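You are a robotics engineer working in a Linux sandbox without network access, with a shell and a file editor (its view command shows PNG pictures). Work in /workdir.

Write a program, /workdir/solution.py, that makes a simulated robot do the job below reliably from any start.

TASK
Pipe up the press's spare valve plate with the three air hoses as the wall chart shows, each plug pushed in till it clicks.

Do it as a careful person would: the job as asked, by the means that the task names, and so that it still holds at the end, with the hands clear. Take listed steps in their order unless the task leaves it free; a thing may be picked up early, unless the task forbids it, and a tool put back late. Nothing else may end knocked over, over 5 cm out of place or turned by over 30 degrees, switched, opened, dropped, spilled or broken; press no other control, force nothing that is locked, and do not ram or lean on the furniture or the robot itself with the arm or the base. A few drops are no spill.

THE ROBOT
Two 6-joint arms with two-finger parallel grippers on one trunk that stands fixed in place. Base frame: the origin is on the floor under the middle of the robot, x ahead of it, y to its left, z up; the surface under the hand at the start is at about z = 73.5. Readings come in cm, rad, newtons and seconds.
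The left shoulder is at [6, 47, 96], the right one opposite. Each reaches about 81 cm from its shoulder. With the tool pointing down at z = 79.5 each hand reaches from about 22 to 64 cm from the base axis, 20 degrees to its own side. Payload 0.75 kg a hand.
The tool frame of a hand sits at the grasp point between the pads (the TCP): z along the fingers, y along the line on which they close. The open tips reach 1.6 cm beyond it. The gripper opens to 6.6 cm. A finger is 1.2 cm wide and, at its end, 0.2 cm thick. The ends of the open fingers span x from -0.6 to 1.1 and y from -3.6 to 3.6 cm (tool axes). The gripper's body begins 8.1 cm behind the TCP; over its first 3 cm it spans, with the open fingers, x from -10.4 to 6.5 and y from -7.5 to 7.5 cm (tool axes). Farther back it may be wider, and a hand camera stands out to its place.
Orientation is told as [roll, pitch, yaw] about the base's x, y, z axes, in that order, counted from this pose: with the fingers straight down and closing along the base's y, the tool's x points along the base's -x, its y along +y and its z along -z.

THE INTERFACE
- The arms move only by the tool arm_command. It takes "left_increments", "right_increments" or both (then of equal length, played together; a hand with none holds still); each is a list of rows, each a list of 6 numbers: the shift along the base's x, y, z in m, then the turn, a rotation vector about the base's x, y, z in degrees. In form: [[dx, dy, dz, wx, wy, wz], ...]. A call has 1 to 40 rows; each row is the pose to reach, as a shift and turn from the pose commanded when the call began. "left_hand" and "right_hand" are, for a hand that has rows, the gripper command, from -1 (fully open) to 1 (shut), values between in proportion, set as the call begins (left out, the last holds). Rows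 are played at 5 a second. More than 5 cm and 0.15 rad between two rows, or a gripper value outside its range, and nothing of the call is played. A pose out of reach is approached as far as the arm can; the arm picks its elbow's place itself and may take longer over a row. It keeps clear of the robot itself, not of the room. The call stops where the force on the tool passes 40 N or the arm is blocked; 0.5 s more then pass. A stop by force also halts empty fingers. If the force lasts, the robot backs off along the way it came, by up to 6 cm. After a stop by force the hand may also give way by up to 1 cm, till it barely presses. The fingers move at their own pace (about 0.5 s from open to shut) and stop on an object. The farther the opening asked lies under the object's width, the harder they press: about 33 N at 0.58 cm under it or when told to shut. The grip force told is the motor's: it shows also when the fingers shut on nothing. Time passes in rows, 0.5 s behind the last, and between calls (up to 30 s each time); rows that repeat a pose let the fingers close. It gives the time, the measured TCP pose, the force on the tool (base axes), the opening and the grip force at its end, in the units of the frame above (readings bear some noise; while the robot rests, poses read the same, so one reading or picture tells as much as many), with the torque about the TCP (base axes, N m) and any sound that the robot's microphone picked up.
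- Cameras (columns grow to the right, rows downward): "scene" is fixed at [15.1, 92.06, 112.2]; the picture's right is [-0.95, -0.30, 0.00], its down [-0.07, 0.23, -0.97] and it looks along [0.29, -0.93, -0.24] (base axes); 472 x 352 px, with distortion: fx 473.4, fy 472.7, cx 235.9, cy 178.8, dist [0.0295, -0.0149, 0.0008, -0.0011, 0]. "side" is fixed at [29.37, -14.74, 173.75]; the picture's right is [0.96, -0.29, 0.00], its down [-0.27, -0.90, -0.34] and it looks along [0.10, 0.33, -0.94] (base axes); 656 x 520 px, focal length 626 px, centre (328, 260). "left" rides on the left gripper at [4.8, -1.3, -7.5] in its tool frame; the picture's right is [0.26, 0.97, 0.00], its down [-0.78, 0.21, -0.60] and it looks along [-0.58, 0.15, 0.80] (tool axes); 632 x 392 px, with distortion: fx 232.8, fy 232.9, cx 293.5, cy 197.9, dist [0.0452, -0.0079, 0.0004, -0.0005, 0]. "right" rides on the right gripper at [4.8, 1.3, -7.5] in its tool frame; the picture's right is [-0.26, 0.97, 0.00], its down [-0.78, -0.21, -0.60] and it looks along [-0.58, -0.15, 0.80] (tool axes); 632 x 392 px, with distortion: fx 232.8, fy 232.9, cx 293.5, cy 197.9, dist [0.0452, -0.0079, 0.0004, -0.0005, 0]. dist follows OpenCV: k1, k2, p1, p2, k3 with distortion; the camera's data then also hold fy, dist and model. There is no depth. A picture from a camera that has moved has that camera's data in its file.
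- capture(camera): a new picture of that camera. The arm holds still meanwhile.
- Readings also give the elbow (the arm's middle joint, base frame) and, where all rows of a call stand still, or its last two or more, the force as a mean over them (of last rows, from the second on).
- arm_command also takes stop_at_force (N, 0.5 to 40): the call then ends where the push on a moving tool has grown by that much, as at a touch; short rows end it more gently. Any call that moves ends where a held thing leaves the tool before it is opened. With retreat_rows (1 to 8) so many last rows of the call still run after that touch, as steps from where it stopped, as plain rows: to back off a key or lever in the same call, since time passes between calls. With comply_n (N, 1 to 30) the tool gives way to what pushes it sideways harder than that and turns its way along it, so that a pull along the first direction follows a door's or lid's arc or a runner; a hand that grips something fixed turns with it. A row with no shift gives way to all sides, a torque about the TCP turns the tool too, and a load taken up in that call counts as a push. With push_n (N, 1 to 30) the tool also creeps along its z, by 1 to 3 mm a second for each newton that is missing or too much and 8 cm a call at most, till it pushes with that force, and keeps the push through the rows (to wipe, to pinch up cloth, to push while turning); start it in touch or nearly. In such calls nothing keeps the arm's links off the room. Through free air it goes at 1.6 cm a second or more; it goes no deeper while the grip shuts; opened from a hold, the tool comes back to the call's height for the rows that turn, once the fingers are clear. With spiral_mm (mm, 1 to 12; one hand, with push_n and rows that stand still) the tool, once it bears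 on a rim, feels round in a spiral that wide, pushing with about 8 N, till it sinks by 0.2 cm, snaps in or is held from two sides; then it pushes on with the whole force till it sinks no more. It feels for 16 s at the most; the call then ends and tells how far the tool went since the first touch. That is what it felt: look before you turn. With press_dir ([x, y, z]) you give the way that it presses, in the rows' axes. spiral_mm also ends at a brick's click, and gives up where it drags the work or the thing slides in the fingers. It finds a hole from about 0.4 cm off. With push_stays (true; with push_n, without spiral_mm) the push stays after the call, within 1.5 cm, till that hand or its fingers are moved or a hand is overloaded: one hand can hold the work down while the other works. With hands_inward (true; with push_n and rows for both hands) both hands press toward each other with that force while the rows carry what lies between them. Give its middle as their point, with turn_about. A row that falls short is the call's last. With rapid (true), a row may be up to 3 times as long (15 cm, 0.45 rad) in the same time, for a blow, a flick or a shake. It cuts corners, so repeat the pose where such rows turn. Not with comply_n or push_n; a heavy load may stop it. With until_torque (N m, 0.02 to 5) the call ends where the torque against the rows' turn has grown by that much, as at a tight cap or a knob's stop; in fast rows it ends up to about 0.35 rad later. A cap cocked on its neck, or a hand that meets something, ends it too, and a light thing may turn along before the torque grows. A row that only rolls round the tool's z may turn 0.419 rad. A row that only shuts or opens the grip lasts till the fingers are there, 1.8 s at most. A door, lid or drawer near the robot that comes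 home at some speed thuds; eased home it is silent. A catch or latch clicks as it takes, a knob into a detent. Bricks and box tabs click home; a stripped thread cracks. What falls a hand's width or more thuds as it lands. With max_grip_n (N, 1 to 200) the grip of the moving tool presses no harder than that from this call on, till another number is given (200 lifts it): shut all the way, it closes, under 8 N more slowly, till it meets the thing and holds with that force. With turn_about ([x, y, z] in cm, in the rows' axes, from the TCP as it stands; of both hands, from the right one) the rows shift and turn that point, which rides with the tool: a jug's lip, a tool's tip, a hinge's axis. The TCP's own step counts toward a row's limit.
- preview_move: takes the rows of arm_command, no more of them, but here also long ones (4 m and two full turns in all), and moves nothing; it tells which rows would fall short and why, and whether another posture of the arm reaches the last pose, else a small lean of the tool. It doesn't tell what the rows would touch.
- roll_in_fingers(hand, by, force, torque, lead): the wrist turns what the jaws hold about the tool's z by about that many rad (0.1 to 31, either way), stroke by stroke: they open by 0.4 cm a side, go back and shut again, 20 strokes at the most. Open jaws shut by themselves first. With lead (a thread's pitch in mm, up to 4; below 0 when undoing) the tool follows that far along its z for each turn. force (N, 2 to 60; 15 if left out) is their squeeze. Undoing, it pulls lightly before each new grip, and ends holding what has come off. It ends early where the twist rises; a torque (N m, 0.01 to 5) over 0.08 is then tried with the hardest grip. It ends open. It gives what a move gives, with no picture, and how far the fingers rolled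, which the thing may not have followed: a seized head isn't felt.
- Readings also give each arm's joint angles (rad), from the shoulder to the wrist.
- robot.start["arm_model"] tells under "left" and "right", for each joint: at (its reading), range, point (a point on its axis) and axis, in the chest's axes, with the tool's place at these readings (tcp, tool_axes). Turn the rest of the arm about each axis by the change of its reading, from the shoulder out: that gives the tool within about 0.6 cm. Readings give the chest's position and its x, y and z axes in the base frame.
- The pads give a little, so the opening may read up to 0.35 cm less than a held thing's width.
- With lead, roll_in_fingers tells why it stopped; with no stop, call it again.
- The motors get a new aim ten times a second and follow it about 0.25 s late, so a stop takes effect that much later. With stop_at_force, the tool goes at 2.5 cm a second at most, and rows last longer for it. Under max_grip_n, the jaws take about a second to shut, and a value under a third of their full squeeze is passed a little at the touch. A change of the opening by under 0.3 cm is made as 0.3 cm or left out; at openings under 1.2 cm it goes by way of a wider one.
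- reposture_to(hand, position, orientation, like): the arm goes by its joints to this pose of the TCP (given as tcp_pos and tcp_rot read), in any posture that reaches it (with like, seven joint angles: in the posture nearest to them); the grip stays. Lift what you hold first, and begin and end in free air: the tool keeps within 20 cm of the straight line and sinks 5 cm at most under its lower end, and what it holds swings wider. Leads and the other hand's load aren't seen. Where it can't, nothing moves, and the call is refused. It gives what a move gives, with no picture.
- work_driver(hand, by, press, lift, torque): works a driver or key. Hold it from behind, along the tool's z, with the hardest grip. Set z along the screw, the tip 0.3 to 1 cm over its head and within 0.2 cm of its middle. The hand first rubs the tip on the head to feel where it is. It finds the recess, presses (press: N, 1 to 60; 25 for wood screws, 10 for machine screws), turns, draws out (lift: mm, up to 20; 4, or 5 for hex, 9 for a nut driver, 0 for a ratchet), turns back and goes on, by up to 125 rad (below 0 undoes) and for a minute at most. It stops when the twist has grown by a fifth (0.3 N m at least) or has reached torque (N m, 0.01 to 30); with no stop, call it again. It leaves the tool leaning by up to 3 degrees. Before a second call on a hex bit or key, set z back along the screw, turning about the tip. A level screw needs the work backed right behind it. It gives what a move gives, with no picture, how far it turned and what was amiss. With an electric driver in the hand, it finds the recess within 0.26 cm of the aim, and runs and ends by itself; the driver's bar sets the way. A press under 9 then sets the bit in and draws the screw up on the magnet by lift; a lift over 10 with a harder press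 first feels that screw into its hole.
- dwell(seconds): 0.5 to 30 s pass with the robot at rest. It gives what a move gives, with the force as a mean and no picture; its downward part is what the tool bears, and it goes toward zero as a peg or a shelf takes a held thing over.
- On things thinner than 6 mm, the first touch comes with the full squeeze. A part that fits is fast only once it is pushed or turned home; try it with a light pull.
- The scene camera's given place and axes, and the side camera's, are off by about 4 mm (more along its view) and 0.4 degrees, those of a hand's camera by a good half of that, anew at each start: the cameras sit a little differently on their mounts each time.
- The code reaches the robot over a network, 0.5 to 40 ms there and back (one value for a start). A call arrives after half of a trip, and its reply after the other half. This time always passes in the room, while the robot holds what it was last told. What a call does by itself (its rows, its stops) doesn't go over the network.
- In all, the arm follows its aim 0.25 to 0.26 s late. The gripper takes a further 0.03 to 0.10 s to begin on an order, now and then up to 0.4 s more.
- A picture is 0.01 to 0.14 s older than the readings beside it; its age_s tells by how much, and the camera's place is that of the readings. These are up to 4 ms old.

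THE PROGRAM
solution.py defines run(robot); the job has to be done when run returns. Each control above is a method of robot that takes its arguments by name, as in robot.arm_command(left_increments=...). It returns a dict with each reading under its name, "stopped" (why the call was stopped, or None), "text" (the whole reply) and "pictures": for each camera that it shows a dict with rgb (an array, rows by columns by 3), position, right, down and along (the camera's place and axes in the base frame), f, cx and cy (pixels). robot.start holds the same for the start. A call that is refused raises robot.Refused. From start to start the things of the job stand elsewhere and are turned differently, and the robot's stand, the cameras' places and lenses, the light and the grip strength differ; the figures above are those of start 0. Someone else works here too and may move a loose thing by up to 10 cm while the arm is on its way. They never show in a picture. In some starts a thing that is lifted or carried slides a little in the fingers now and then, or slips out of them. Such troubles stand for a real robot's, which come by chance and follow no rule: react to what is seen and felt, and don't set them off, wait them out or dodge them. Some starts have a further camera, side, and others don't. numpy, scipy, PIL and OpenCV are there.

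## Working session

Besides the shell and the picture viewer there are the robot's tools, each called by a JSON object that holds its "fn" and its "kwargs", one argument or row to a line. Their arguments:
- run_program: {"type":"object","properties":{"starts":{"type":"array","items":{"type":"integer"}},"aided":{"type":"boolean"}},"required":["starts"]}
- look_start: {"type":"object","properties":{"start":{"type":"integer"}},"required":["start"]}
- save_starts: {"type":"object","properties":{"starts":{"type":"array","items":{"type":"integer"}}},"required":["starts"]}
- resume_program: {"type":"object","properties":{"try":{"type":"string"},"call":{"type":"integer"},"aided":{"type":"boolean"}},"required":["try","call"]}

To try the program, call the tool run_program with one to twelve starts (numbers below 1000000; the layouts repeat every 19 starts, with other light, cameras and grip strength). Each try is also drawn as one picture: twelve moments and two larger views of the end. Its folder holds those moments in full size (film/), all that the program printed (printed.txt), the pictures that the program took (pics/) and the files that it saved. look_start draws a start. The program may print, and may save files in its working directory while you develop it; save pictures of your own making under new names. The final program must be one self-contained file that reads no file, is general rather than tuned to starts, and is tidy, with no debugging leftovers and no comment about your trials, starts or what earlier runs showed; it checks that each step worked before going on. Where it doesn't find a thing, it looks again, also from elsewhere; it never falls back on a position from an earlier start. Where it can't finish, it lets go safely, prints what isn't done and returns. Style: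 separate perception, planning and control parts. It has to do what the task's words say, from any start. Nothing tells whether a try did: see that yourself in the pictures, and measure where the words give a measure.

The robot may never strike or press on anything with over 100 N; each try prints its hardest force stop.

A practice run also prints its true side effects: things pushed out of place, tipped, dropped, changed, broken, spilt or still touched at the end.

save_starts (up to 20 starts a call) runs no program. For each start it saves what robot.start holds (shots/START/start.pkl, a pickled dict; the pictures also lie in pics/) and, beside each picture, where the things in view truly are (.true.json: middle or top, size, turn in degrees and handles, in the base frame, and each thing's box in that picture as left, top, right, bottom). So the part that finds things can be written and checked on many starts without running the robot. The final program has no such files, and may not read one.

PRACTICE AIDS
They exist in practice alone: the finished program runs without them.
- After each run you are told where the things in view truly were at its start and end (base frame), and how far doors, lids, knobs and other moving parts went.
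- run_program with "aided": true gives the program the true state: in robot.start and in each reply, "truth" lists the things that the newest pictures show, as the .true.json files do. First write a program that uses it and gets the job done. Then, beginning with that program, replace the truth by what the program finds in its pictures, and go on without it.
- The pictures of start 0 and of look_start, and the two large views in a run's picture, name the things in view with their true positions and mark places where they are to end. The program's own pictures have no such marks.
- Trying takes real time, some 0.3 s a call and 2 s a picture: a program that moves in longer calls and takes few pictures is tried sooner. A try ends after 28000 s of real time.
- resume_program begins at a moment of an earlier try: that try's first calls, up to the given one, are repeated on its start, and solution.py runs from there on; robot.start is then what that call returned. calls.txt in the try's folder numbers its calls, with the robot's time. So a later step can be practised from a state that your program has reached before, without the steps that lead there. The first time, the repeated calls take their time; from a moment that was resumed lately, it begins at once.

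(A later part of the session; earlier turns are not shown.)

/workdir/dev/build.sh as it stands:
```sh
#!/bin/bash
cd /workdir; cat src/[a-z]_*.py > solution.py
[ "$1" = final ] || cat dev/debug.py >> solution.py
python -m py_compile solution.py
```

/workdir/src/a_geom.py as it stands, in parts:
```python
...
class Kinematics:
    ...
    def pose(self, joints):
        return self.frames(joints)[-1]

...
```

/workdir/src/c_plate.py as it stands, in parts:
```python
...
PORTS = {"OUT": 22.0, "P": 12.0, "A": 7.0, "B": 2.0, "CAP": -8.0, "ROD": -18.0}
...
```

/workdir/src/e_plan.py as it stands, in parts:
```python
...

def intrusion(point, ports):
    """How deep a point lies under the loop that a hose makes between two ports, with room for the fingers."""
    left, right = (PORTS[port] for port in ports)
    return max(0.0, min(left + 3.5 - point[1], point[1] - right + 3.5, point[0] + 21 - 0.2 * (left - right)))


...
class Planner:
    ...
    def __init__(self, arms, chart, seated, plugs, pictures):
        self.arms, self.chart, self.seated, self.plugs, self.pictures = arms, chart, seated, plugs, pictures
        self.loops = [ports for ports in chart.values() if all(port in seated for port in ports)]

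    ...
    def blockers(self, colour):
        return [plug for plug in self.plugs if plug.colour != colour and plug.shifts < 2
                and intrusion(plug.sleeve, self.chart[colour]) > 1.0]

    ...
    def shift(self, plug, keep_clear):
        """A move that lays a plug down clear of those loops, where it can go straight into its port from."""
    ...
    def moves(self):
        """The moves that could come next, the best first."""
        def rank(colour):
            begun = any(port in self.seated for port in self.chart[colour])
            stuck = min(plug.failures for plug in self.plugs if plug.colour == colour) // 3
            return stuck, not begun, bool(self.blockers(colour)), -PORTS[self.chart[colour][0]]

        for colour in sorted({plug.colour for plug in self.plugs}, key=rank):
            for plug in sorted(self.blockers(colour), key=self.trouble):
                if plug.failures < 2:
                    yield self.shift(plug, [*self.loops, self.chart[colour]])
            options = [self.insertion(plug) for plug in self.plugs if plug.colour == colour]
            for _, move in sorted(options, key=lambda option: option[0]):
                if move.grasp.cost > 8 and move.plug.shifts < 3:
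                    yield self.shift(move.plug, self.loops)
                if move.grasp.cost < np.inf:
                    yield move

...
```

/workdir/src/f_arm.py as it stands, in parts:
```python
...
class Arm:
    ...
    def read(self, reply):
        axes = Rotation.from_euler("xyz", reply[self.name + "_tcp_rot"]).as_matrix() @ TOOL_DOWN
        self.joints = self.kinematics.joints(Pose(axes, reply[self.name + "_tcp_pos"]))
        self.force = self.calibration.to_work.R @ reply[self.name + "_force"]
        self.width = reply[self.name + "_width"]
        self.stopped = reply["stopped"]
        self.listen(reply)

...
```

```bash
cd /workdir; python - <<'E'
s=open('/workdir/src/e_plan.py').read()
s=s.replace('''def intrusion(point, ports):
    """How deep a point lies under the loop that a hose makes between two ports, with room for the fingers."""
    left, right = (PORTS[port] for port in ports)
    return max(0.0, min(left + 3.5 - point[1], point[1] - right + 3.5, point[0] + 21 - 0.2 * (left - right)))
''','''def loop_area(ports, passes=()):
    """Left, right and near bound of what a hose covers between two ports, and where it passes on its way there."""
    left, right = (PORTS[port] for port in ports)
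    return max([left, *passes]) + 3.5, min([right, *passes]) - 3.5, 0.2 * (left - right) - 21


def intrusion(point, area):
    left, right, near = area
    return max(0.0, min(left - point[1], point[1] - right, point[0] - near))
''')
s=s.replace("self.loops = [ports for ports in","self.loops = [loop_area(ports) for ports in")
s=s.replace("intrusion(plug.sleeve, self.chart[colour]) > 1.0]","intrusion(plug.sleeve, loop_area(self.chart[colour])) > 1.0]")
s=s.replace('''            for plug in sorted(self.blockers(colour), key=self.trouble):
                if plug.failures < 2:
                    yield self.shift(plug, [*self.loops, self.chart[colour]])
''','''            swept = loop_area(self.chart[colour], [plug.pose.p[1] for plug in self.plugs if plug.colour == colour])
            for plug in sorted(self.blockers(colour), key=self.trouble):
                if plug.failures < 2:
                    yield self.shift(plug, [*self.loops, swept])
''')
open('/workdir/src/e_plan.py','w').write(s)
E
dev/build.sh; cat > dev/sum.sh <<'E'
#!/bin/bash
# usage: sum.sh run-number [pattern]
cd /workdir/runs; for d in $1_start*; do echo "== $d"; grep -E "${2:-survey|PICK|PRINT|home|stopped|enter False|cpu}" $d/notes.txt | sed -E 's/stopped in row.*hand\): //; s/ +/ /g; s/np.float64//g' | cut -c1-${3:-190}; done
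E
chmod +x dev/sum.sh
```

```text
(no output)
```

{"fn": "run_program", "kwargs": {
  "starts": [3,5,8,2],
  "aided": true
}}

```text
start 3: the program ran to its end; ended at 445 s after 423 calls; force stops 0; side effects: none; picture: runs/012_start3/film.png
truly, at the start (base frame, cm): red air hose middle [36.9, 20.9, 73.9]; red hose plug middle [47.7, 24.3, 74.2], turned -102.0 degrees; red hose plug middle [45.4, 13.5, 74.2], turned -102.0 degrees; blue air hose middle [26.5, 23.7, 73.9]; blue hose plug middle [36.1, 30.3, 74.2], turned -83.0 degrees; blue hose plug middle [36.7, 18.4, 74.3], turned -88.0 degrees; yellow air hose middle [30.7, -1.5, 73.9]; yellow hose plug middle [35.5, 8.7, 74.2], turned -54.0 degrees; yellow hose plug middle [41.9, -0.2, 74.2], turned -54.0 degrees; cork filler middle [23.5, 59.8, 75.1], turned 0.0 degrees
truly, at the end (base frame, cm): red air hose middle [44.8, 36.0, 76.9]; red hose plug middle [54.6, 41.0, 78.0], turned -90.0 degrees; red hose plug middle [54.6, 31.0, 78.0], turned -89.0 degrees; blue air hose middle [45.1, 18.4, 76.7]; blue hose plug middle [54.6, 26.0, 78.0], turned -90.0 degrees; blue hose plug middle [54.6, 11.0, 78.0], turned -90.0 degrees; yellow air hose middle [45.6, 11.0, 77.2]; yellow hose plug middle [54.6, 21.0, 78.0], turned -89.0 degrees; yellow hose plug middle [54.6, 1.0, 78.0], turned -91.0 degrees; white flannel cloth middle [40.6, -45.0, 75.7], its own corners [[40.2, -45.7, 73.6], [48.8, -54.8, 73.6], [40.6, -51.0, 79.6], [38.1, -31.5, 73.6]], 30% lying open; cork filler middle [23.5, 59.8, 75.1], turned 0.0 degrees
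[423] All six plugs are home.

start 5: the program ran to its end; ended at 488 s after 449 calls; force stops 0; side effects: none; picture: runs/012_start5/film.png
truly, at the start (base frame, cm): red air hose middle [32.6, 10.0, 74.1]; red hose plug middle [42.7, 13.7, 74.3], turned -100.0 degrees; red hose plug middle [42.1, 4.5, 74.2], turned -91.0 degrees; blue air hose middle [37.4, 20.6, 73.9]; blue hose plug middle [42.0, 31.0, 74.2], turned -53.0 degrees; blue hose plug middle [48.6, 22.1, 74.2], turned -53.0 degrees; yellow air hose middle [33.2, -12.8, 73.9]; yellow hose plug middle [38.6, -2.9, 74.2], turned -58.0 degrees; yellow hose plug middle [44.5, -12.2, 74.2], turned -58.0 degrees; cork filler middle [23.5, 49.8, 75.1], turned 0.0 degrees
truly, at the end (base frame, cm): red air hose middle [44.8, 26.0, 76.9]; red hose plug middle [54.6, 31.0, 78.0], turned -90.0 degrees; red hose plug middle [54.6, 21.0, 78.0], turned -90.0 degrees; blue air hose middle [45.1, 8.3, 76.6]; blue hose plug middle [54.6, 16.0, 78.0], turned -90.0 degrees; blue hose plug middle [54.6, 1.0, 78.0], turned -90.0 degrees; yellow air hose middle [45.6, 1.0, 77.2]; yellow hose plug middle [54.6, 10.9, 78.0], turned -88.0 degrees; yellow hose plug middle [54.6, -9.0, 78.0], turned -90.0 degrees; cork filler middle [23.5, 49.8, 75.1], turned 0.0 degrees; white flannel cloth middle [40.6, -55.0, 75.7], its own corners [[40.2, -55.7, 73.6], [48.8, -64.8, 73.6], [40.6, -61.0, 79.6], [38.1, -41.5, 73.6]], 30% lying open; chestnut lift middle [30.1, 58.5, 75.2], turned 0.0 degrees; ribbed heel tip middle [22.5, 58.5, 75.3], turned -90.0 degrees; soling parts board middle [18.5, 60.0, 74.2], turned -90.0 degrees
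[449] All six plugs are home.

start 8: the program ran to its end; ended at 478 s after 449 calls; force stops 0; side effects: none; picture: runs/012_start8/film.png
truly, at the start (base frame, cm): red air hose middle [31.8, 14.9, 74.1]; red hose plug middle [42.1, 18.6, 74.2], turned -100.0 degrees; red hose plug middle [41.1, 8.9, 74.3], turned -95.0 degrees; blue air hose middle [31.6, 34.5, 73.9]; blue hose plug middle [42.5, 37.5, 74.2], turned -104.0 degrees; blue hose plug middle [39.9, 26.8, 74.2], turned -104.0 degrees; yellow air hose middle [34.4, 7.8, 73.9]; yellow hose plug middle [44.1, 13.6, 74.2], turned -88.0 degrees; yellow hose plug middle [44.4, 2.6, 74.2], turned -88.0 degrees
truly, at the end (base frame, cm): red air hose middle [39.7, 31.0, 77.0]; red hose plug middle [49.6, 36.0, 78.0], turned -89.0 degrees; red hose plug middle [49.6, 26.0, 78.0], turned -90.0 degrees; blue air hose middle [40.0, 13.4, 77.0]; blue hose plug middle [49.6, 21.0, 78.0], turned -90.0 degrees; blue hose plug middle [49.6, 6.0, 78.0], turned -90.0 degrees; yellow air hose middle [40.6, 6.0, 76.9]; yellow hose plug middle [49.6, 16.0, 78.0], turned -90.0 degrees; yellow hose plug middle [49.6, -3.9, 78.0], turned -92.0 degrees; white flannel cloth middle [35.6, -50.0, 75.7], its own corners [[35.2, -50.7, 73.6], [43.8, -59.7, 73.6], [35.6, -56.0, 79.6], [33.1, -36.5, 73.6]], 30% lying open; cork filler middle [18.5, 54.8, 75.1], turned 0.0 degrees
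[449] All six plugs are home.

start 2: the program ran to its end; ended at 456 s after 416 calls; force stops 0; side effects: none; picture: runs/012_start2/film.png
truly, at the start (base frame, cm): red air hose middle [32.2, 28.2, 73.9]; red hose plug middle [42.3, 33.2, 74.2], turned -93.0 degrees; red hose plug middle [41.8, 22.2, 74.2], turned -93.0 degrees; blue air hose middle [29.9, 40.4, 74.1]; blue hose plug middle [41.1, 39.6, 74.2], turned -122.0 degrees; blue hose plug middle [35.7, 31.0, 74.3], turned -119.0 degrees; yellow air hose middle [28.7, -11.1, 73.9]; yellow hose plug middle [33.6, -1.0, 74.2], turned -55.0 degrees; yellow hose plug middle [39.9, -10.0, 74.2], turned -55.0 degrees
truly, at the end (base frame, cm): red air hose middle [39.8, 31.1, 76.8]; red hose plug middle [49.6, 36.0, 78.0], turned -90.0 degrees; red hose plug middle [49.6, 26.0, 78.0], turned -90.0 degrees; blue air hose middle [40.0, 13.3, 76.9]; blue hose plug middle [49.6, 21.0, 78.0], turned -90.0 degrees; blue hose plug middle [49.6, 6.0, 78.0], turned -90.0 degrees; yellow air hose middle [40.7, 6.0, 76.9]; yellow hose plug middle [49.6, 16.0, 78.0], turned -89.0 degrees; yellow hose plug middle [49.6, -4.0, 78.0], turned -91.0 degrees; white flannel cloth middle [35.6, -50.0, 75.7], its own corners [[35.2, -50.7, 73.6], [43.8, -59.8, 73.6], [35.6, -56.0, 79.6], [33.1, -36.5, 73.6]], 30% lying open; cork filler middle [18.5, 54.8, 75.1], turned 0.0 degrees; chestnut lift middle [25.1, 63.5, 75.2], turned 0.0 degrees; ribbed heel tip middle [17.5, 63.5, 75.3], turned -90.0 degrees
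[416] All six plugs are home.
```

```bash
cd /workdir; dev/sum.sh 012
```

```text
== 012_start2
[ 4] survey 2 r(-8.4 19.2 0.7|-2 -2|0.59) r(-8.9 8.2 0.7|-3 -3|0.58) b(-14.9 17.2 0.8|-35 1|0.67) b(-9.6 25.7 0.7|-28 -4|0.58) y(-17.1 -14.9 0.7|34 -3|0.82) y(-10.8 -24.0 0.7|34 -2|0.68)
[ 5] PICK yellow [-17.08 -14.95 0.74] 35 left tilt 20 skew 0 cost 1.3 -> B None
[ 56] home True
[ 63] survey 2 r(-9.0 8.2 0.7|-3 -2|0.58) r(-8.4 19.2 0.7|-2 -2|0.56) b(-14.8 17.3 0.8|-34 1|0.67) b(-9.7 25.7 0.7|-28 -5|0.59) y(-10.6 -14.9 0.7|-41 -3|0.78)
[ 64] PICK yellow [-10.57 -14.89 0.74] -41 left tilt 25 skew 0 cost 3.3 -> ROD None
[115] home True
[122] survey 2 r(-9.0 8.2 0.7|-3 -3|0.57) r(-8.4 19.2 0.7|-2 -2|0.57) b(-14.8 17.3 0.8|-34 1|0.63) b(-9.7 25.7 0.7|-28 -5|0.59)
[123] PICK blue [-14.83 17.33 0.76] -34 left tilt 0 skew 0 cost 0.5 -> CAP (array([-19.5 , 14. , 0.75]), 30)
[143] survey 2 r(-8.4 19.2 0.7|-2 -2|0.60) r(-9.0 8.2 0.7|-3 -2|0.56) b(-19.9 22.2 0.7|12 -4|0.73) b(-19.3 13.3 0.7|16 -5|0.73)
[144] PICK red [-8.41 19.21 0.74] -3 left tilt 15 skew 0 cost 1.5 -> OUT None
[200] home True
[207] survey 2 r(-8.1 6.5 0.7|-26 -2|0.55) b(-20.3 25.1 0.7|22 -3|0.74) b(-15.4 19.3 0.7|34 -1|0.60)
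[208] PICK blue [-15.42 19.35 0.73] 34 left tilt 30 skew 0 cost 0.3 -> CAP (array([-19.5 , 16. , 0.75]), 30)
[229] survey 2 r(-7.6 6.1 0.7|-33 -2|0.57) b(-21.0 24.9 0.7|22 -3|0.73) b(-19.5 16.6 0.7|31 0|0.64)
[230] PICK red [-7.59 6.06 0.74] -34 left tilt 15 skew 0 cost 0.5 -> P None
[286] home True
[293] survey 2 b(-21.1 24.9 0.7|22 -3|0.72) b(-19.5 15.8 0.7|28 -3|0.71)
[294] PICK blue [-19.48 15.82 0.73] 28 left tilt 25 skew 0 cost 0.3 -> CAP None
[347] home True
[354] survey 2 b(-23.4 8.8 0.7|92 -5|0.76)
[355] PICK blue [-23.36 8.78 0.73] 93 left tilt 20 skew 0 cost 0.0 -> A None
[411] home True
[416] PRINT All six plugs are home.
[416] cpu 39.901065498
== 012_start3
[ 4] survey 2 r(-8.0 5.3 0.7|-11 -1|0.60) r(-10.4 -5.5 0.7|-12 -2|0.55) b(-19.6 11.5 0.7|11 -4|0.86) b(-19.0 -0.4 0.7|4 -5|0.85) y(-20.2 -10.3 0.7|36 0|0.80) y(-13.7 -19.2 0.8|36 0|0.73)
[ 5] PICK red [-8.05 5.27 0.75] -12 left tilt 15 skew 0 cost 0.3 -> OUT None
[ 64] home True
[ 71] survey 2 r(-8.7 2.3 0.7|-40 -2|0.61) b(-22.0 17.9 0.7|43 -2|0.78) b(-16.2 15.1 0.7|61 -2|0.72) y(-20.1 -10.2 0.7|36 -1|0.87) y(-13.6 -19.1 0.8|36 0|0.77)
[ 72] PICK blue [-16.23 15.13 0.74] 62 left tilt 15 skew 0 cost 0.0 -> CAP (array([-19.5 , 8. , 0.75]), 30)
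[ 93] survey 2 r(-7.0 3.1 0.7|-40 -1|0.60) b(-23.1 17.8 0.7|28 -3|0.84) b(-19.2 8.0 0.7|28 -3|0.78) y(-20.1 -10.2 0.8|36 -1|0.85) y(-13.6 -19.1 0.8|36 0|0.73)
[ 94] PICK red [-6.95 3.09 0.75] -41 left tilt 20 skew 0 cost 0.1 -> P None
[153] home True
[160] survey 2 b(-23.1 17.8 0.7|29 -2|0.84) b(-19.1 8.0 0.7|28 -2|0.77) y(-20.1 -10.2 0.7|36 -1|0.85) y(-13.6 -19.1 0.8|36 0|0.77)
[161] PICK blue [-19.14 8.02 0.73] 29 left tilt 25 skew 0 cost 0.2 -> CAP None
[217] home True
[224] survey 2 b(-14.6 10.5 0.7|61 -3|0.70) y(-20.1 -10.2 0.7|36 0|0.87) y(-13.4 -19.0 0.8|35 -1|0.79)
[225] PICK blue [-14.6 10.48 0.73] 61 left tilt 20 skew 0 cost 0.0 -> A None
[283] home True
[290] survey 2 y(-20.1 -10.2 0.7|36 -1|0.82) y(-13.7 -19.2 0.7|36 0|0.72)
[291] PICK yellow [-20.09 -10.18 0.75] 36 left tilt 20 skew 0 cost 0.0 -> B None
[352] home True
[359] survey 2 y(-16.3 -14.8 0.7|-67 3|0.83)
[360] PICK yellow [-16.32 -14.83 0.75] -67 left tilt 25 skew 0 cost 3.9 -> ROD None
[418] home True
[423] PRINT All six plugs are home.
[423] cpu 38.019409477
== 012_start5
[ 4] survey 2 r(-13.5 -4.4 0.7|0 -2|0.78) r(-13.0 4.7 0.7|-9 -3|0.75) b(-13.7 22.0 0.7|36 -4|0.70) b(-7.2 13.1 0.7|34 -4|0.58) y(-17.0 -11.8 0.7|32 -3|0.73) y(-11.1 -21.1 0.7|32 -1|0.58)
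[ 5] PICK blue [-13.71 22.03 0.74] 37 left tilt 15 skew 0 cost 0.0 -> A (array([-15. , 26. , 0.75]), 30)
[ 25] survey 2 r(-13.1 4.8 0.7|-8 -2|0.69) r(-13.5 -4.3 0.7|0 -3|0.66) b(-15.1 26.2 0.7|33 -3|0.70) b(-7.5 13.6 0.7|15 -3|0.58) y(-17.0 -11.8 0.7|31 -3|0.75) y(-11.1 -21.2 0.7|31 -2|0.60)
[ 26] PICK blue [-7.51 13.63 0.74] 15 left tilt 30 skew 0 cost 0.2 -> CAP (array([-19.5 , 14. , 0.75]), 30)
[ 46] survey 2 r(-13.5 -4.3 0.7|0 -3|0.65) r(-13.0 5.0 0.7|-6 -3|0.64) b(-20.0 21.3 0.7|12 -4|0.73) b(-19.4 13.9 0.7|27 -4|0.69) y(-17.0 -11.8 0.7|31 -3|0.72) y(-11.1 -21.1 0.7|31 -2|0.59)
[ 47] PICK red [-13.01 4.96 0.74] -6 left tilt 20 skew 0 cost 0.0 -> OUT None
[103] home True
[110] survey 2 r(-11.8 3.7 0.8|-50 1|0.58) b(-20.1 21.4 0.7|10 -5|0.78) b(-17.8 14.7 0.7|26 -4|0.51) y(-17.0 -11.8 0.7|31 -4|0.77) y(-11.1 -21.1 0.7|31 -2|0.65)
[111] PICK red [-11.82 3.66 0.76] -51 left tilt 15 skew 0 cost 0.2 -> P None
[167] home True
[174] survey 2 b(-20.1 21.4 0.7|10 -5|0.76) b(-17.6 14.9 0.7|29 -3|0.69) y(-17.0 -11.8 0.7|32 -3|0.76) y(-11.0 -21.1 0.7|31 -2|0.61)
[175] PICK blue [-17.59 14.91 0.73] 29 left tilt 30 skew 0 cost 2.6 -> CAP None
[231] home True
[238] survey 2 b(-21.9 8.4 0.7|87 -4|0.77) y(-17.0 -11.8 0.7|32 -3|0.72) y(-11.0 -21.1 0.7|31 -3|0.59)
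[239] PICK blue [-21.92 8.42 0.74] 87 left tilt 20 skew 0 cost 0.0 -> A None
[298] home True
[305] survey 2 y(-17.0 -11.8 0.7|32 -4|0.74) y(-11.1 -21.2 0.7|31 -2|0.63)
[306] PICK yellow [-16.96 -11.81 0.74] 32 left tilt 25 skew -12 cost 4.0 -> B None
[362] home True
[369] survey 2 y(-11.8 -15.8 0.7|-49 -4|0.84)
[370] PICK yellow [-11.79 -15.85 0.74] -49 right tilt 20 skew 0 cost 2.3 -> ROD None
[402] enter False plug [ -2.51 -17.88 4.06 0.33 -0.45] F [-10.7 1.8 6.1] w 1.26 true [ -2.58 -17.9 4.12 0. -1. ]
[444] home True
[449] PRINT All six plugs are home.
[449] cpu 41.023403953
== 012_start8
[ 4] survey 2 r(-9.6 -5.0 0.7|-3 -2|0.70) r(-8.6 4.6 0.7|-9 -1|0.56) b(-8.3 23.6 0.7|-11 -3|0.60) b(-10.9 12.8 0.7|-13 -2|0.59) y(-6.3 -11.4 0.7|1 -1|0.86) y(-6.6 -0.3 0.7|2 -1|0.80)
[ 5] PICK blue [-8.27 23.6 0.74] -12 left tilt 15 skew 0 cost 0.9 -> A (array([-10. , 26. , 0.75]), 30)
[ 25] survey 2 r(-9.6 -5.1 0.7|-4 -2|0.73) r(-8.6 4.6 0.7|-10 -1|0.54) b(-10.3 25.3 0.7|16 -2|0.61) b(-9.4 11.8 0.7|5 -3|0.58) y(-6.3 -11.4 0.7|2 0|0.86) y(-6.6 -0.4 0.7|3 -2|0.61)
[ 26] PICK blue [-9.35 11.83 0.74] 5 left tilt 15 skew 0 cost 0.1 -> CAP (array([-19.5 , 12. , 0.75]), 30)
[ 46] survey 2 r(-9.6 -5.1 0.7|-4 -3|0.75) r(-8.6 4.6 0.7|-10 -2|0.54) b(-19.2 18.6 0.7|10 -5|0.74) b(-19.1 11.4 0.7|24 -3|0.74) y(-6.3 -11.4 0.7|0 -1|0.85) y(-6.6 -0.4 0.7|3 -2|0.61)
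[ 47] PICK red [-8.64 4.59 0.74] -10 left tilt 15 skew 0 cost 0.4 -> OUT None
[106] home True
[113] survey 2 r(-12.1 -2.5 0.7|-70 -4|0.56) b(-19.1 11.4 0.7|25 -3|0.79) b(-19.2 18.6 0.7|9 -4|0.77) y(-6.3 -11.4 0.7|2 0|0.85) y(-6.6 -0.3 0.7|-1 -2|0.55)
[114] PICK red [-12.08 -2.51 0.74] -71 left tilt 20 skew 0 cost 0.1 -> P None
[170] home True
[177] survey 2 b(-19.2 18.6 0.7|10 -5|0.75) b(-19.1 11.3 0.7|24 -3|0.73) y(-6.3 -11.4 0.7|1 -1|0.85) y(-6.6 -0.2 0.7|2 -1|0.52)
[178] PICK yellow [ -6.31 -11.42 0.75] 1 right tilt 30 skew 0 cost 1.4 -> ROD None
[241] home True
[248] survey 2 b(-19.2 18.5 0.7|9 -4|0.76) b(-19.1 11.3 0.7|24 -3|0.72) y(-8.0 -2.9 0.7|29 -1|0.71)
[249] PICK yellow [-8.02 -2.92 0.74] 30 left tilt 20 skew 0 cost 0.0 -> B None
[310] home True
[317] survey 2 b(-19.2 18.5 0.7|9 -4|0.77) b(-19.0 11.3 0.7|24 -2|0.76)
[318] PICK blue [-19.04 11.27 0.74] 24 left tilt 25 skew 0 cost 0.2 -> CAP None
[374] home True
[381] survey 2 b(-21.6 8.6 0.7|85 -3|0.76)
[382] PICK blue [-21.59 8.62 0.73] 85 left tilt 20 skew 0 cost 0.0 -> A None
[444] home True
[449] PRINT All six plugs are home.
[449] cpu 42.873770927
```

View /workdir/runs/012_start8/film.png

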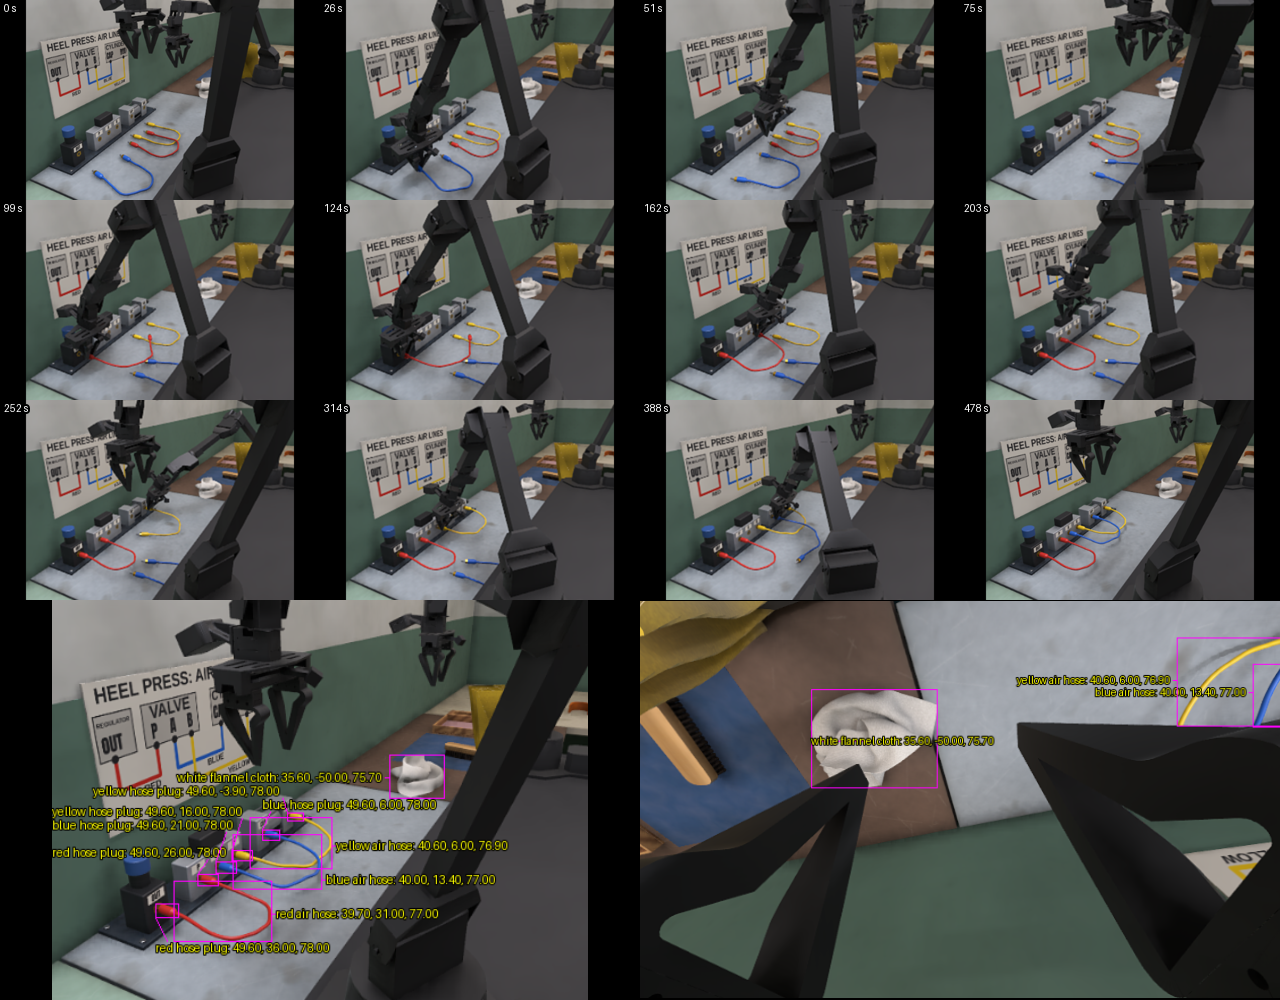

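{"fn": "run_program", "kwargs": {
  "starts": [19,20,23,25,26,28,29,30,31,32,33,34],
  "aided": true
}}

```text
start 19: the program ran to its end; ended at 771 s after 603 calls; force stops 1, the hardest at 40 N; side effects: none; picture: runs/013_start19/film.png
truly, at the start (base frame, cm): red air hose middle [38.1, 19.1, 73.9]; red hose plug middle [49.3, 20.6, 74.2], turned -112.0 degrees; red hose plug middle [45.2, 10.4, 74.2], turned -112.0 degrees; blue air hose middle [25.7, 17.4, 73.8]; blue hose plug middle [32.0, 26.7, 74.2], turned -64.0 degrees; blue hose plug middle [37.1, 17.0, 74.3], turned -62.0 degrees; yellow air hose middle [38.1, -13.6, 73.9]; yellow hose plug middle [44.8, -4.5, 74.2], turned -65.0 degrees; yellow hose plug middle [49.4, -14.5, 74.2], turned -65.0 degrees; cork filler middle [23.5, 54.8, 75.1], turned 0.0 degrees
truly, at the end (base frame, cm): red air hose middle [44.7, 31.0, 76.7]; red hose plug middle [54.4, 36.0, 78.0], turned -89.0 degrees; red hose plug middle [54.6, 26.0, 78.0], turned -90.0 degrees; blue air hose middle [45.0, 13.5, 76.7]; blue hose plug middle [54.6, 21.0, 78.0], turned -90.0 degrees; blue hose plug middle [54.6, 6.0, 78.0], turned -91.0 degrees; yellow air hose middle [43.5, 0.4, 75.3]; yellow hose plug middle [52.0, 6.3, 74.2], turned -90.0 degrees; yellow hose plug middle [54.6, -4.0, 78.0], turned -90.0 degrees; white flannel cloth middle [40.6, -50.0, 75.7], its own corners [[40.2, -50.7, 73.6], [48.8, -59.8, 73.6], [40.6, -56.0, 79.6], [38.1, -36.5, 73.6]], 30% lying open; chestnut lift middle [30.1, 63.5, 75.2], turned 0.0 degrees; ribbed heel tip middle [22.5, 63.5, 75.3], turned -90.0 degrees
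[298] the fingers do not hold the yellow plug alone
[385] the yellow plug is not where it was seen
[397] the yellow plug is not where it was seen
[409] the yellow plug is not where it was seen
[421] the yellow plug is not where it was seen
[433] the yellow plug is not where it was seen
[445] the yellow plug is not where it was seen
[457] the yellow plug is not where it was seen
[469] the yellow plug is not where it was seen
[481] the yellow plug is not where it was seen
[493] the yellow plug is not where it was seen
[505] the yellow plug is not where it was seen
[517] the yellow plug is not where it was seen
[529] the yellow plug is not where it was seen
[541] the yellow plug is not where it was seen
[553] the yellow plug is not where it was seen
[565] the yellow plug is not where it was seen
[577] the yellow plug is not where it was seen
[589] the yellow plug is not where it was seen
[601] the yellow plug is not where it was seen
[603] Not done: no plug is home in B.

start 20: the program ran to its end; ended at 462 s after 449 calls; force stops 1, the hardest at 40 N; side effects: none; picture: runs/013_start20/film.png
truly, at the start (base frame, cm): red air hose middle [39.8, 20.5, 73.9]; red hose plug middle [49.0, 27.0, 74.2], turned -84.0 degrees; red hose plug middle [50.1, 16.1, 74.2], turned -84.0 degrees; blue air hose middle [28.3, 27.1, 73.9]; blue hose plug middle [38.2, 32.8, 74.2], turned -90.0 degrees; blue hose plug middle [38.0, 20.7, 74.3], turned -94.0 degrees; yellow air hose middle [37.6, 2.5, 73.9]; yellow hose plug middle [48.7, 4.2, 74.2], turned -110.0 degrees; yellow hose plug middle [44.9, -6.1, 74.2], turned -110.0 degrees
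truly, at the end (base frame, cm): red air hose middle [44.8, 26.0, 76.9]; red hose plug middle [54.6, 31.0, 78.0], turned -90.0 degrees; red hose plug middle [54.6, 21.0, 78.0], turned -90.0 degrees; blue air hose middle [45.0, 8.4, 76.8]; blue hose plug middle [54.6, 16.0, 78.0], turned -90.0 degrees; blue hose plug middle [54.6, 1.0, 78.0], turned -91.0 degrees; yellow air hose middle [45.6, 1.0, 76.8]; yellow hose plug middle [54.6, 10.9, 78.0], turned -88.0 degrees; yellow hose plug middle [54.6, -8.9, 78.0], turned -92.0 degrees; white flannel cloth middle [40.6, -55.0, 75.7], its own corners [[40.2, -55.7, 73.6], [48.8, -64.8, 73.6], [40.6, -61.0, 79.6], [38.1, -41.5, 73.6]], 30% lying open; cork filler middle [23.5, 49.8, 75.1], turned 0.0 degrees; chestnut lift middle [30.1, 58.5, 75.2], turned 0.0 degrees; ribbed heel tip middle [22.5, 58.5, 75.3], turned -90.0 degrees
[449] All six plugs are home.

start 23: the program ran to its end; ended at 488 s after 458 calls; force stops 0; side effects: none; picture: runs/013_start23/film.png
truly, at the start (base frame, cm): red air hose middle [29.3, 5.1, 73.9]; red hose plug middle [37.8, 12.4, 74.2], turned -78.0 degrees; red hose plug middle [40.0, 1.7, 74.2], turned -79.0 degrees; blue air hose middle [29.8, 35.0, 73.9]; blue hose plug middle [41.0, 36.1, 74.2], turned -114.0 degrees; blue hose plug middle [36.6, 26.0, 74.2], turned -114.0 degrees; yellow air hose middle [31.4, -2.4, 74.4]; yellow hose plug middle [42.2, -7.3, 74.3], turned -141.0 degrees; yellow hose plug middle [32.0, -13.4, 74.2], turned -145.0 degrees
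truly, at the end (base frame, cm): red air hose middle [39.8, 26.1, 77.0]; red hose plug middle [49.6, 31.0, 78.0], turned -90.0 degrees; red hose plug middle [49.6, 21.0, 78.0], turned -90.0 degrees; blue air hose middle [40.0, 8.6, 76.8]; blue hose plug middle [49.6, 16.0, 78.0], turned -89.0 degrees; blue hose plug middle [49.6, 1.0, 78.0], turned -91.0 degrees; yellow air hose middle [40.6, 1.1, 77.1]; yellow hose plug middle [49.6, 11.0, 78.0], turned -89.0 degrees; yellow hose plug middle [49.6, -8.9, 78.0], turned -92.0 degrees; cork filler middle [18.5, 49.8, 75.1], turned 0.0 degrees; chestnut lift middle [25.1, 58.5, 75.2], turned 0.0 degrees; white flannel cloth middle [35.6, -55.0, 75.7], its own corners [[35.2, -55.7, 73.6], [43.8, -64.8, 73.6], [35.6, -61.0, 79.6], [33.1, -41.5, 73.6]], 30% lying open; soling parts board middle [13.5, 60.0, 74.2], turned -90.0 degrees
[16] the blue plug is not where it was seen
[24] the blue plug is not where it was seen
[458] All six plugs are home.

start 25: the program ran to its end; ended at 539 s after 500 calls; force stops 0; side effects: none; picture: runs/013_start25/film.png
truly, at the start (base frame, cm): red air hose middle [33.1, 18.2, 73.9]; red hose plug middle [41.2, 26.1, 74.2], turned -75.0 degrees; red hose plug middle [44.0, 15.5, 74.2], turned -75.0 degrees; blue air hose middle [24.8, 28.8, 74.0]; blue hose plug middle [35.9, 31.5, 74.2], turned -105.0 degrees; blue hose plug middle [32.5, 20.2, 74.3], turned -110.0 degrees; yellow air hose middle [32.0, -18.8, 73.9]; yellow hose plug middle [38.8, -9.8, 74.2], turned -67.0 degrees; yellow hose plug middle [43.2, -19.9, 74.2], turned -67.0 degrees; cork filler middle [18.5, 49.8, 75.1], turned 0.0 degrees
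truly, at the end (base frame, cm): red air hose middle [39.8, 26.1, 76.9]; red hose plug middle [49.6, 31.0, 78.0], turned -90.0 degrees; red hose plug middle [49.6, 21.0, 78.0], turned -90.0 degrees; blue air hose middle [40.0, 8.4, 77.0]; blue hose plug middle [49.6, 16.0, 78.0], turned -89.0 degrees; blue hose plug middle [49.6, 1.0, 78.0], turned -90.0 degrees; yellow air hose middle [40.6, 1.0, 76.8]; yellow hose plug middle [49.6, 11.0, 78.0], turned -88.0 degrees; yellow hose plug middle [49.6, -9.0, 78.0], turned -91.0 degrees; white flannel cloth middle [35.6, -55.0, 75.7], its own corners [[35.2, -55.7, 73.6], [43.8, -64.7, 73.6], [35.6, -61.0, 79.6], [33.1, -41.5, 73.6]], 30% lying open; cork filler middle [18.5, 49.8, 75.1], turned 0.0 degrees; chestnut lift middle [25.1, 58.5, 75.2], turned 0.0 degrees; ribbed heel tip middle [17.5, 58.5, 75.3], turned -90.0 degrees; soling parts board middle [13.5, 60.0, 74.2], turned -90.0 degrees
[173] the blue plug is not where it was seen
[181] the blue plug is not where it was seen
[500] All six plugs are home.

start 26: the program ran to its end; ended at 465 s after 450 calls; force stops 0; side effects: none; picture: runs/013_start26/film.png
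truly, at the start (base frame, cm): red air hose middle [23.6, 4.1, 74.1]; red hose plug middle [29.5, 13.2, 74.3], turned -62.0 degrees; red hose plug middle [34.3, 5.4, 74.2], turned -54.0 degrees; blue air hose middle [26.2, 12.0, 73.9]; blue hose plug middle [33.0, 20.8, 74.2], turned -67.0 degrees; blue hose plug middle [37.5, 10.8, 74.2], turned -67.0 degrees; yellow air hose middle [27.2, -10.2, 73.9]; yellow hose plug middle [34.4, -1.6, 74.2], turned -69.0 degrees; yellow hose plug middle [38.3, -11.8, 74.2], turned -69.0 degrees
truly, at the end (base frame, cm): red air hose middle [34.8, 26.1, 76.9]; red hose plug middle [44.6, 31.0, 78.0], turned -90.0 degrees; red hose plug middle [44.6, 21.0, 78.0], turned -90.0 degrees; blue air hose middle [35.1, 8.4, 76.7]; blue hose plug middle [44.6, 16.0, 78.0], turned -89.0 degrees; blue hose plug middle [44.6, 1.0, 78.0], turned -90.0 degrees; yellow air hose middle [35.6, 1.1, 77.2]; yellow hose plug middle [44.6, 11.0, 78.0], turned -89.0 degrees; yellow hose plug middle [44.6, -8.9, 78.0], turned -92.0 degrees; chestnut lift middle [20.1, 58.5, 75.2], turned 0.0 degrees; white flannel cloth middle [30.6, -55.0, 75.7], its own corners [[30.2, -55.7, 73.6], [38.8, -64.8, 73.6], [30.6, -61.0, 79.6], [28.1, -41.5, 73.6]], 30% lying open; soling parts board middle [8.5, 60.0, 74.2], turned -90.0 degrees
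[450] All six plugs are home.

start 28: the program ran to its end; ended at 444 s after 411 calls; force stops 0; side effects: none; picture: runs/013_start28/film.png
truly, at the start (base frame, cm): red air hose middle [36.9, 14.6, 73.9]; red hose plug middle [47.3, 19.0, 74.2], turned -96.0 degrees; red hose plug middle [46.1, 8.1, 74.2], turned -96.0 degrees; blue air hose middle [26.4, 27.7, 73.9]; blue hose plug middle [35.1, 35.0, 74.2], turned -79.0 degrees; blue hose plug middle [37.2, 24.2, 74.2], turned -79.0 degrees; yellow air hose middle [37.3, -2.1, 73.9]; yellow hose plug middle [48.5, -0.6, 74.2], turned -112.0 degrees; yellow hose plug middle [44.5, -10.9, 74.2], turned -111.0 degrees
truly, at the end (base frame, cm): red air hose middle [44.8, 30.9, 76.9]; red hose plug middle [54.6, 36.0, 78.0], turned -89.0 degrees; red hose plug middle [54.6, 26.0, 78.0], turned -90.0 degrees; blue air hose middle [45.1, 13.4, 76.7]; blue hose plug middle [54.6, 21.0, 78.0], turned -90.0 degrees; blue hose plug middle [54.6, 6.0, 78.0], turned -90.0 degrees; yellow air hose middle [45.6, 6.0, 77.4]; yellow hose plug middle [54.6, 16.0, 78.0], turned -90.0 degrees; yellow hose plug middle [54.6, -4.0, 78.0], turned -91.0 degrees; white flannel cloth middle [40.6, -50.0, 75.7], its own corners [[40.2, -50.7, 73.6], [48.8, -59.7, 73.6], [40.6, -56.0, 79.6], [38.1, -36.5, 73.6]], 30% lying open; cork filler middle [23.5, 54.8, 75.1], turned 0.0 degrees; chestnut lift middle [30.1, 63.5, 75.2], turned 0.0 degrees
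[411] All six plugs are home.

start 29: the program ran to its end; ended at 459 s after 433 calls; force stops 0; side effects: none; picture: runs/013_start29/film.png
truly, at the start (base frame, cm): red air hose middle [35.2, 11.4, 73.9]; red hose plug middle [43.1, 19.4, 74.2], turned -74.0 degrees; red hose plug middle [46.2, 8.8, 74.2], turned -74.0 degrees; blue air hose middle [30.5, 33.1, 73.9]; blue hose plug middle [40.3, 38.6, 74.2], turned -90.0 degrees; blue hose plug middle [40.3, 27.6, 74.2], turned -90.0 degrees; yellow air hose middle [32.3, -6.7, 73.9]; yellow hose plug middle [42.6, -2.1, 74.2], turned -95.0 degrees; yellow hose plug middle [41.7, -13.0, 74.2], turned -95.0 degrees
truly, at the end (base frame, cm): red air hose middle [44.8, 31.1, 76.9]; red hose plug middle [54.6, 36.0, 78.0], turned -90.0 degrees; red hose plug middle [54.6, 26.0, 78.0], turned -90.0 degrees; blue air hose middle [45.1, 13.4, 76.6]; blue hose plug middle [54.6, 21.0, 78.0], turned -90.0 degrees; blue hose plug middle [54.6, 6.0, 78.0], turned -90.0 degrees; yellow air hose middle [45.6, 6.0, 77.2]; yellow hose plug middle [54.6, 16.0, 78.0], turned -89.0 degrees; yellow hose plug middle [54.6, -3.9, 78.0], turned -91.0 degrees; white flannel cloth middle [40.6, -50.0, 75.7], its own corners [[40.2, -50.7, 73.6], [48.8, -59.7, 73.6], [40.6, -56.0, 79.6], [38.1, -36.5, 73.6]], 30% lying open; cork filler middle [23.5, 54.8, 75.1], turned 0.0 degrees; chestnut lift middle [30.1, 63.5, 75.2], turned 0.0 degrees; ribbed heel tip middle [22.5, 63.5, 75.3], turned -90.0 degrees
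[433] All six plugs are home.

start 30: the program ran to its end; ended at 485 s after 436 calls; force stops 0; side effects: none; picture: runs/013_start30/film.png
truly, at the start (base frame, cm): red air hose middle [34.3, 8.4, 73.9]; red hose plug middle [43.7, 16.5, 74.2], turned -77.0 degrees; red hose plug middle [44.2, 1.0, 74.2], turned -100.0 degrees; blue air hose middle [24.5, 19.6, 73.9]; blue hose plug middle [30.0, 29.5, 74.2], turned -58.0 degrees; blue hose plug middle [35.8, 20.2, 74.2], turned -58.0 degrees; yellow air hose middle [34.4, 7.6, 74.1]; yellow hose plug middle [45.0, 3.4, 74.2], turned -140.0 degrees; yellow hose plug middle [36.3, -3.3, 74.2], turned -140.0 degrees
truly, at the end (base frame, cm): red air hose middle [39.8, 25.8, 76.7]; red hose plug middle [49.6, 31.0, 78.0], turned -89.0 degrees; red hose plug middle [49.6, 21.0, 78.0], turned -89.0 degrees; blue air hose middle [40.0, 8.3, 77.0]; blue hose plug middle [49.6, 16.0, 78.0], turned -89.0 degrees; blue hose plug middle [49.6, 1.0, 78.0], turned -90.0 degrees; yellow air hose middle [40.6, 0.9, 77.1]; yellow hose plug middle [49.6, 10.9, 78.0], turned -88.0 degrees; yellow hose plug middle [49.6, -8.9, 78.0], turned -92.0 degrees; white flannel cloth middle [35.6, -55.0, 75.7], its own corners [[35.2, -55.7, 73.6], [43.8, -64.8, 73.6], [35.6, -61.0, 79.6], [33.1, -41.5, 73.6]], 30% lying open; cork filler middle [18.5, 49.8, 75.1], turned 0.0 degrees; soling parts board middle [13.5, 60.0, 74.2], turned -90.0 degrees
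[91] the red plug is not where it was seen
[99] the red plug is not where it was seen
[436] All six plugs are home.

start 31: the program ran to its end; ended at 711 s after 611 calls; force stops 1, the hardest at 40 N; side effects: none; picture: runs/013_start31/film.png
truly, at the start (base frame, cm): red air hose middle [30.7, 20.4, 73.9]; red hose plug middle [41.9, 21.4, 74.2], turned -114.0 degrees; red hose plug middle [37.5, 11.4, 74.2], turned -114.0 degrees; blue air hose middle [28.5, 38.2, 73.9]; blue hose plug middle [39.7, 36.9, 74.2], turned -125.0 degrees; blue hose plug middle [33.4, 28.0, 74.2], turned -125.0 degrees; yellow air hose middle [27.7, -2.3, 73.9]; yellow hose plug middle [35.4, 5.9, 74.2], turned -73.0 degrees; yellow hose plug middle [38.7, -4.6, 74.2], turned -73.0 degrees
truly, at the end (base frame, cm): red air hose middle [39.9, 27.2, 76.7]; red hose plug middle [49.5, 36.0, 78.0], turned -89.0 degrees; red hose plug middle [47.5, 16.9, 74.2], turned -141.0 degrees; blue air hose middle [40.1, 13.7, 76.7]; blue hose plug middle [49.6, 21.0, 78.0], turned -90.0 degrees; blue hose plug middle [49.6, 6.0, 78.0], turned -90.0 degrees; yellow air hose middle [41.9, 4.8, 79.9]; yellow hose plug middle [49.5, 16.0, 78.0], turned -90.0 degrees; yellow hose plug middle [49.6, -4.0, 78.0], turned -90.0 degrees; white flannel cloth middle [35.6, -50.0, 75.7], its own corners [[35.2, -50.7, 73.6], [43.8, -59.8, 73.6], [35.6, -56.0, 79.6], [33.1, -36.5, 73.6]], 30% lying open; cork filler middle [18.5, 54.8, 75.1], turned 0.0 degrees; chestnut lift middle [25.1, 63.5, 75.2], turned 0.0 degrees; ribbed heel tip middle [17.5, 63.5, 75.3], turned -90.0 degrees
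[37] the blue plug is not where it was seen
[47] the blue plug is not where it was seen
[345] the left arm was stopped: stopped in row 14 (left hand): the force on the tool passed its limit at 40 N (the readings are from after the stop); the commanded pose is now the measured one
[442] the fingers do not hold the blue plug alone
[469] the fingers do not hold the blue plug alone
[493] the fingers do not hold the blue plug alone
[516] the blue plug is not where it was seen
[611] All six plugs are home.

start 32: the program ran to its end; ended at 513 s after 464 calls; force stops 0; side effects: none; picture: runs/013_start32/film.png
truly, at the start (base frame, cm): red air hose middle [30.2, 19.1, 73.9]; red hose plug middle [40.9, 22.8, 74.2], turned -100.0 degrees; red hose plug middle [38.9, 11.9, 74.2], turned -100.0 degrees; blue air hose middle [25.6, 36.4, 73.9]; blue hose plug middle [36.8, 38.0, 74.2], turned -111.0 degrees; blue hose plug middle [32.8, 27.7, 74.2], turned -111.0 degrees; yellow air hose middle [24.0, 1.8, 73.9]; yellow hose plug middle [35.0, 4.3, 74.2], turned -106.0 degrees; yellow hose plug middle [31.9, -6.2, 74.2], turned -106.0 degrees; cork filler middle [18.5, 54.8, 75.1], turned 0.0 degrees; chestnut lift middle [25.1, 63.5, 75.2], turned 0.0 degrees
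truly, at the end (base frame, cm): red air hose middle [39.8, 31.1, 76.8]; red hose plug middle [49.6, 36.0, 78.0], turned -90.0 degrees; red hose plug middle [49.6, 26.0, 78.0], turned -90.0 degrees; blue air hose middle [40.0, 13.5, 77.1]; blue hose plug middle [49.6, 21.0, 78.0], turned -90.0 degrees; blue hose plug middle [49.6, 6.0, 78.0], turned -90.0 degrees; yellow air hose middle [40.7, 6.2, 76.8]; yellow hose plug middle [49.6, 16.0, 78.0], turned -89.0 degrees; yellow hose plug middle [49.6, -4.0, 78.0], turned -91.0 degrees; white flannel cloth middle [35.6, -50.0, 75.7], its own corners [[35.2, -50.7, 73.6], [43.8, -59.8, 73.6], [35.6, -56.0, 79.6], [33.1, -36.5, 73.6]], 30% lying open; cork filler middle [18.5, 54.8, 75.1], turned 0.0 degrees; chestnut lift middle [25.1, 63.5, 75.2], turned 0.0 degrees
[8] the blue plug is not where it was seen
[16] the blue plug is not where it was seen
[464] All six plugs are home.

start 33: the program ran to its end; ended at 522 s after 473 calls; force stops 1, the hardest at 40 N; side effects: none; picture: runs/013_start33/film.png
truly, at the start (base frame, cm): red air hose middle [32.3, -4.1, 74.1]; red hose plug middle [42.7, -2.0, 74.2], turned -110.0 degrees; red hose plug middle [41.0, -11.0, 74.3], turned -100.0 degrees; blue air hose middle [33.6, 18.5, 73.9]; blue hose plug middle [43.7, 23.4, 74.2], turned -93.0 degrees; blue hose plug middle [43.1, 12.4, 74.2], turned -93.0 degrees; yellow air hose middle [34.6, -12.3, 73.9]; yellow hose plug middle [44.2, -6.4, 74.2], turned -88.0 degrees; yellow hose plug middle [44.6, -17.4, 74.2], turned -88.0 degrees
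truly, at the end (base frame, cm): red air hose middle [39.8, 21.0, 76.9]; red hose plug middle [49.6, 26.0, 78.0], turned -89.0 degrees; red hose plug middle [49.6, 16.0, 78.0], turned -90.0 degrees; blue air hose middle [40.0, 3.4, 76.9]; blue hose plug middle [49.6, 11.0, 78.0], turned -90.0 degrees; blue hose plug middle [49.6, -4.0, 78.0], turned -91.0 degrees; yellow air hose middle [40.6, -3.9, 76.9]; yellow hose plug middle [49.6, 6.0, 78.0], turned -89.0 degrees; yellow hose plug middle [49.6, -14.0, 78.0], turned -91.0 degrees; white flannel cloth middle [35.6, -60.0, 75.7], its own corners [[35.2, -60.7, 73.6], [43.8, -69.8, 73.6], [35.6, -66.0, 79.6], [33.1, -46.5, 73.6]], 30% lying open
[193] the yellow plug sits badly in the fingers
[213] the fingers do not hold the yellow plug alone
[473] All six plugs are home.

start 34: the program ran to its end; ended at 528 s after 490 calls; force stops 0; side effects: none; picture: runs/013_start34/film.png
truly, at the start (base frame, cm): red air hose middle [27.0, 6.4, 73.9]; red hose plug middle [32.7, 16.2, 74.2], turned -60.0 degrees; red hose plug middle [38.3, 6.7, 74.2], turned -59.0 degrees; blue air hose middle [25.9, 29.7, 73.9]; blue hose plug middle [36.6, 33.2, 74.2], turned -101.0 degrees; blue hose plug middle [34.6, 22.4, 74.2], turned -101.0 degrees; yellow air hose middle [26.3, -11.9, 73.9]; yellow hose plug middle [31.5, -2.0, 74.2], turned -57.0 degrees; yellow hose plug middle [37.5, -11.2, 74.2], turned -57.0 degrees
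truly, at the end (base frame, cm): red air hose middle [39.8, 26.1, 76.9]; red hose plug middle [49.6, 31.0, 78.0], turned -90.0 degrees; red hose plug middle [49.6, 21.0, 78.0], turned -90.0 degrees; blue air hose middle [40.1, 8.4, 76.7]; blue hose plug middle [49.6, 16.0, 78.0], turned -90.0 degrees; blue hose plug middle [49.6, 1.0, 78.0], turned -90.0 degrees; yellow air hose middle [40.6, 1.1, 77.1]; yellow hose plug middle [49.6, 11.0, 78.0], turned -90.0 degrees; yellow hose plug middle [49.6, -9.0, 78.0], turned -90.0 degrees; cork filler middle [18.5, 49.8, 75.1], turned 0.0 degrees; white flannel cloth middle [35.6, -55.0, 75.7], its own corners [[35.2, -55.7, 73.6], [43.8, -64.8, 73.6], [35.6, -61.0, 79.6], [33.1, -41.5, 73.6]], 30% lying open; chestnut lift middle [25.1, 58.5, 75.2], turned 0.0 degrees; ribbed heel tip middle [17.5, 58.5, 75.3], turned -90.0 degrees; soling parts board middle [13.5, 60.0, 74.2], turned -90.0 degrees
[8] the blue plug is not where it was seen
[16] the blue plug is not where it was seen
[24] the blue plug is not where it was seen
[32] the blue plug is not where it was seen
[490] All six plugs are home.
```

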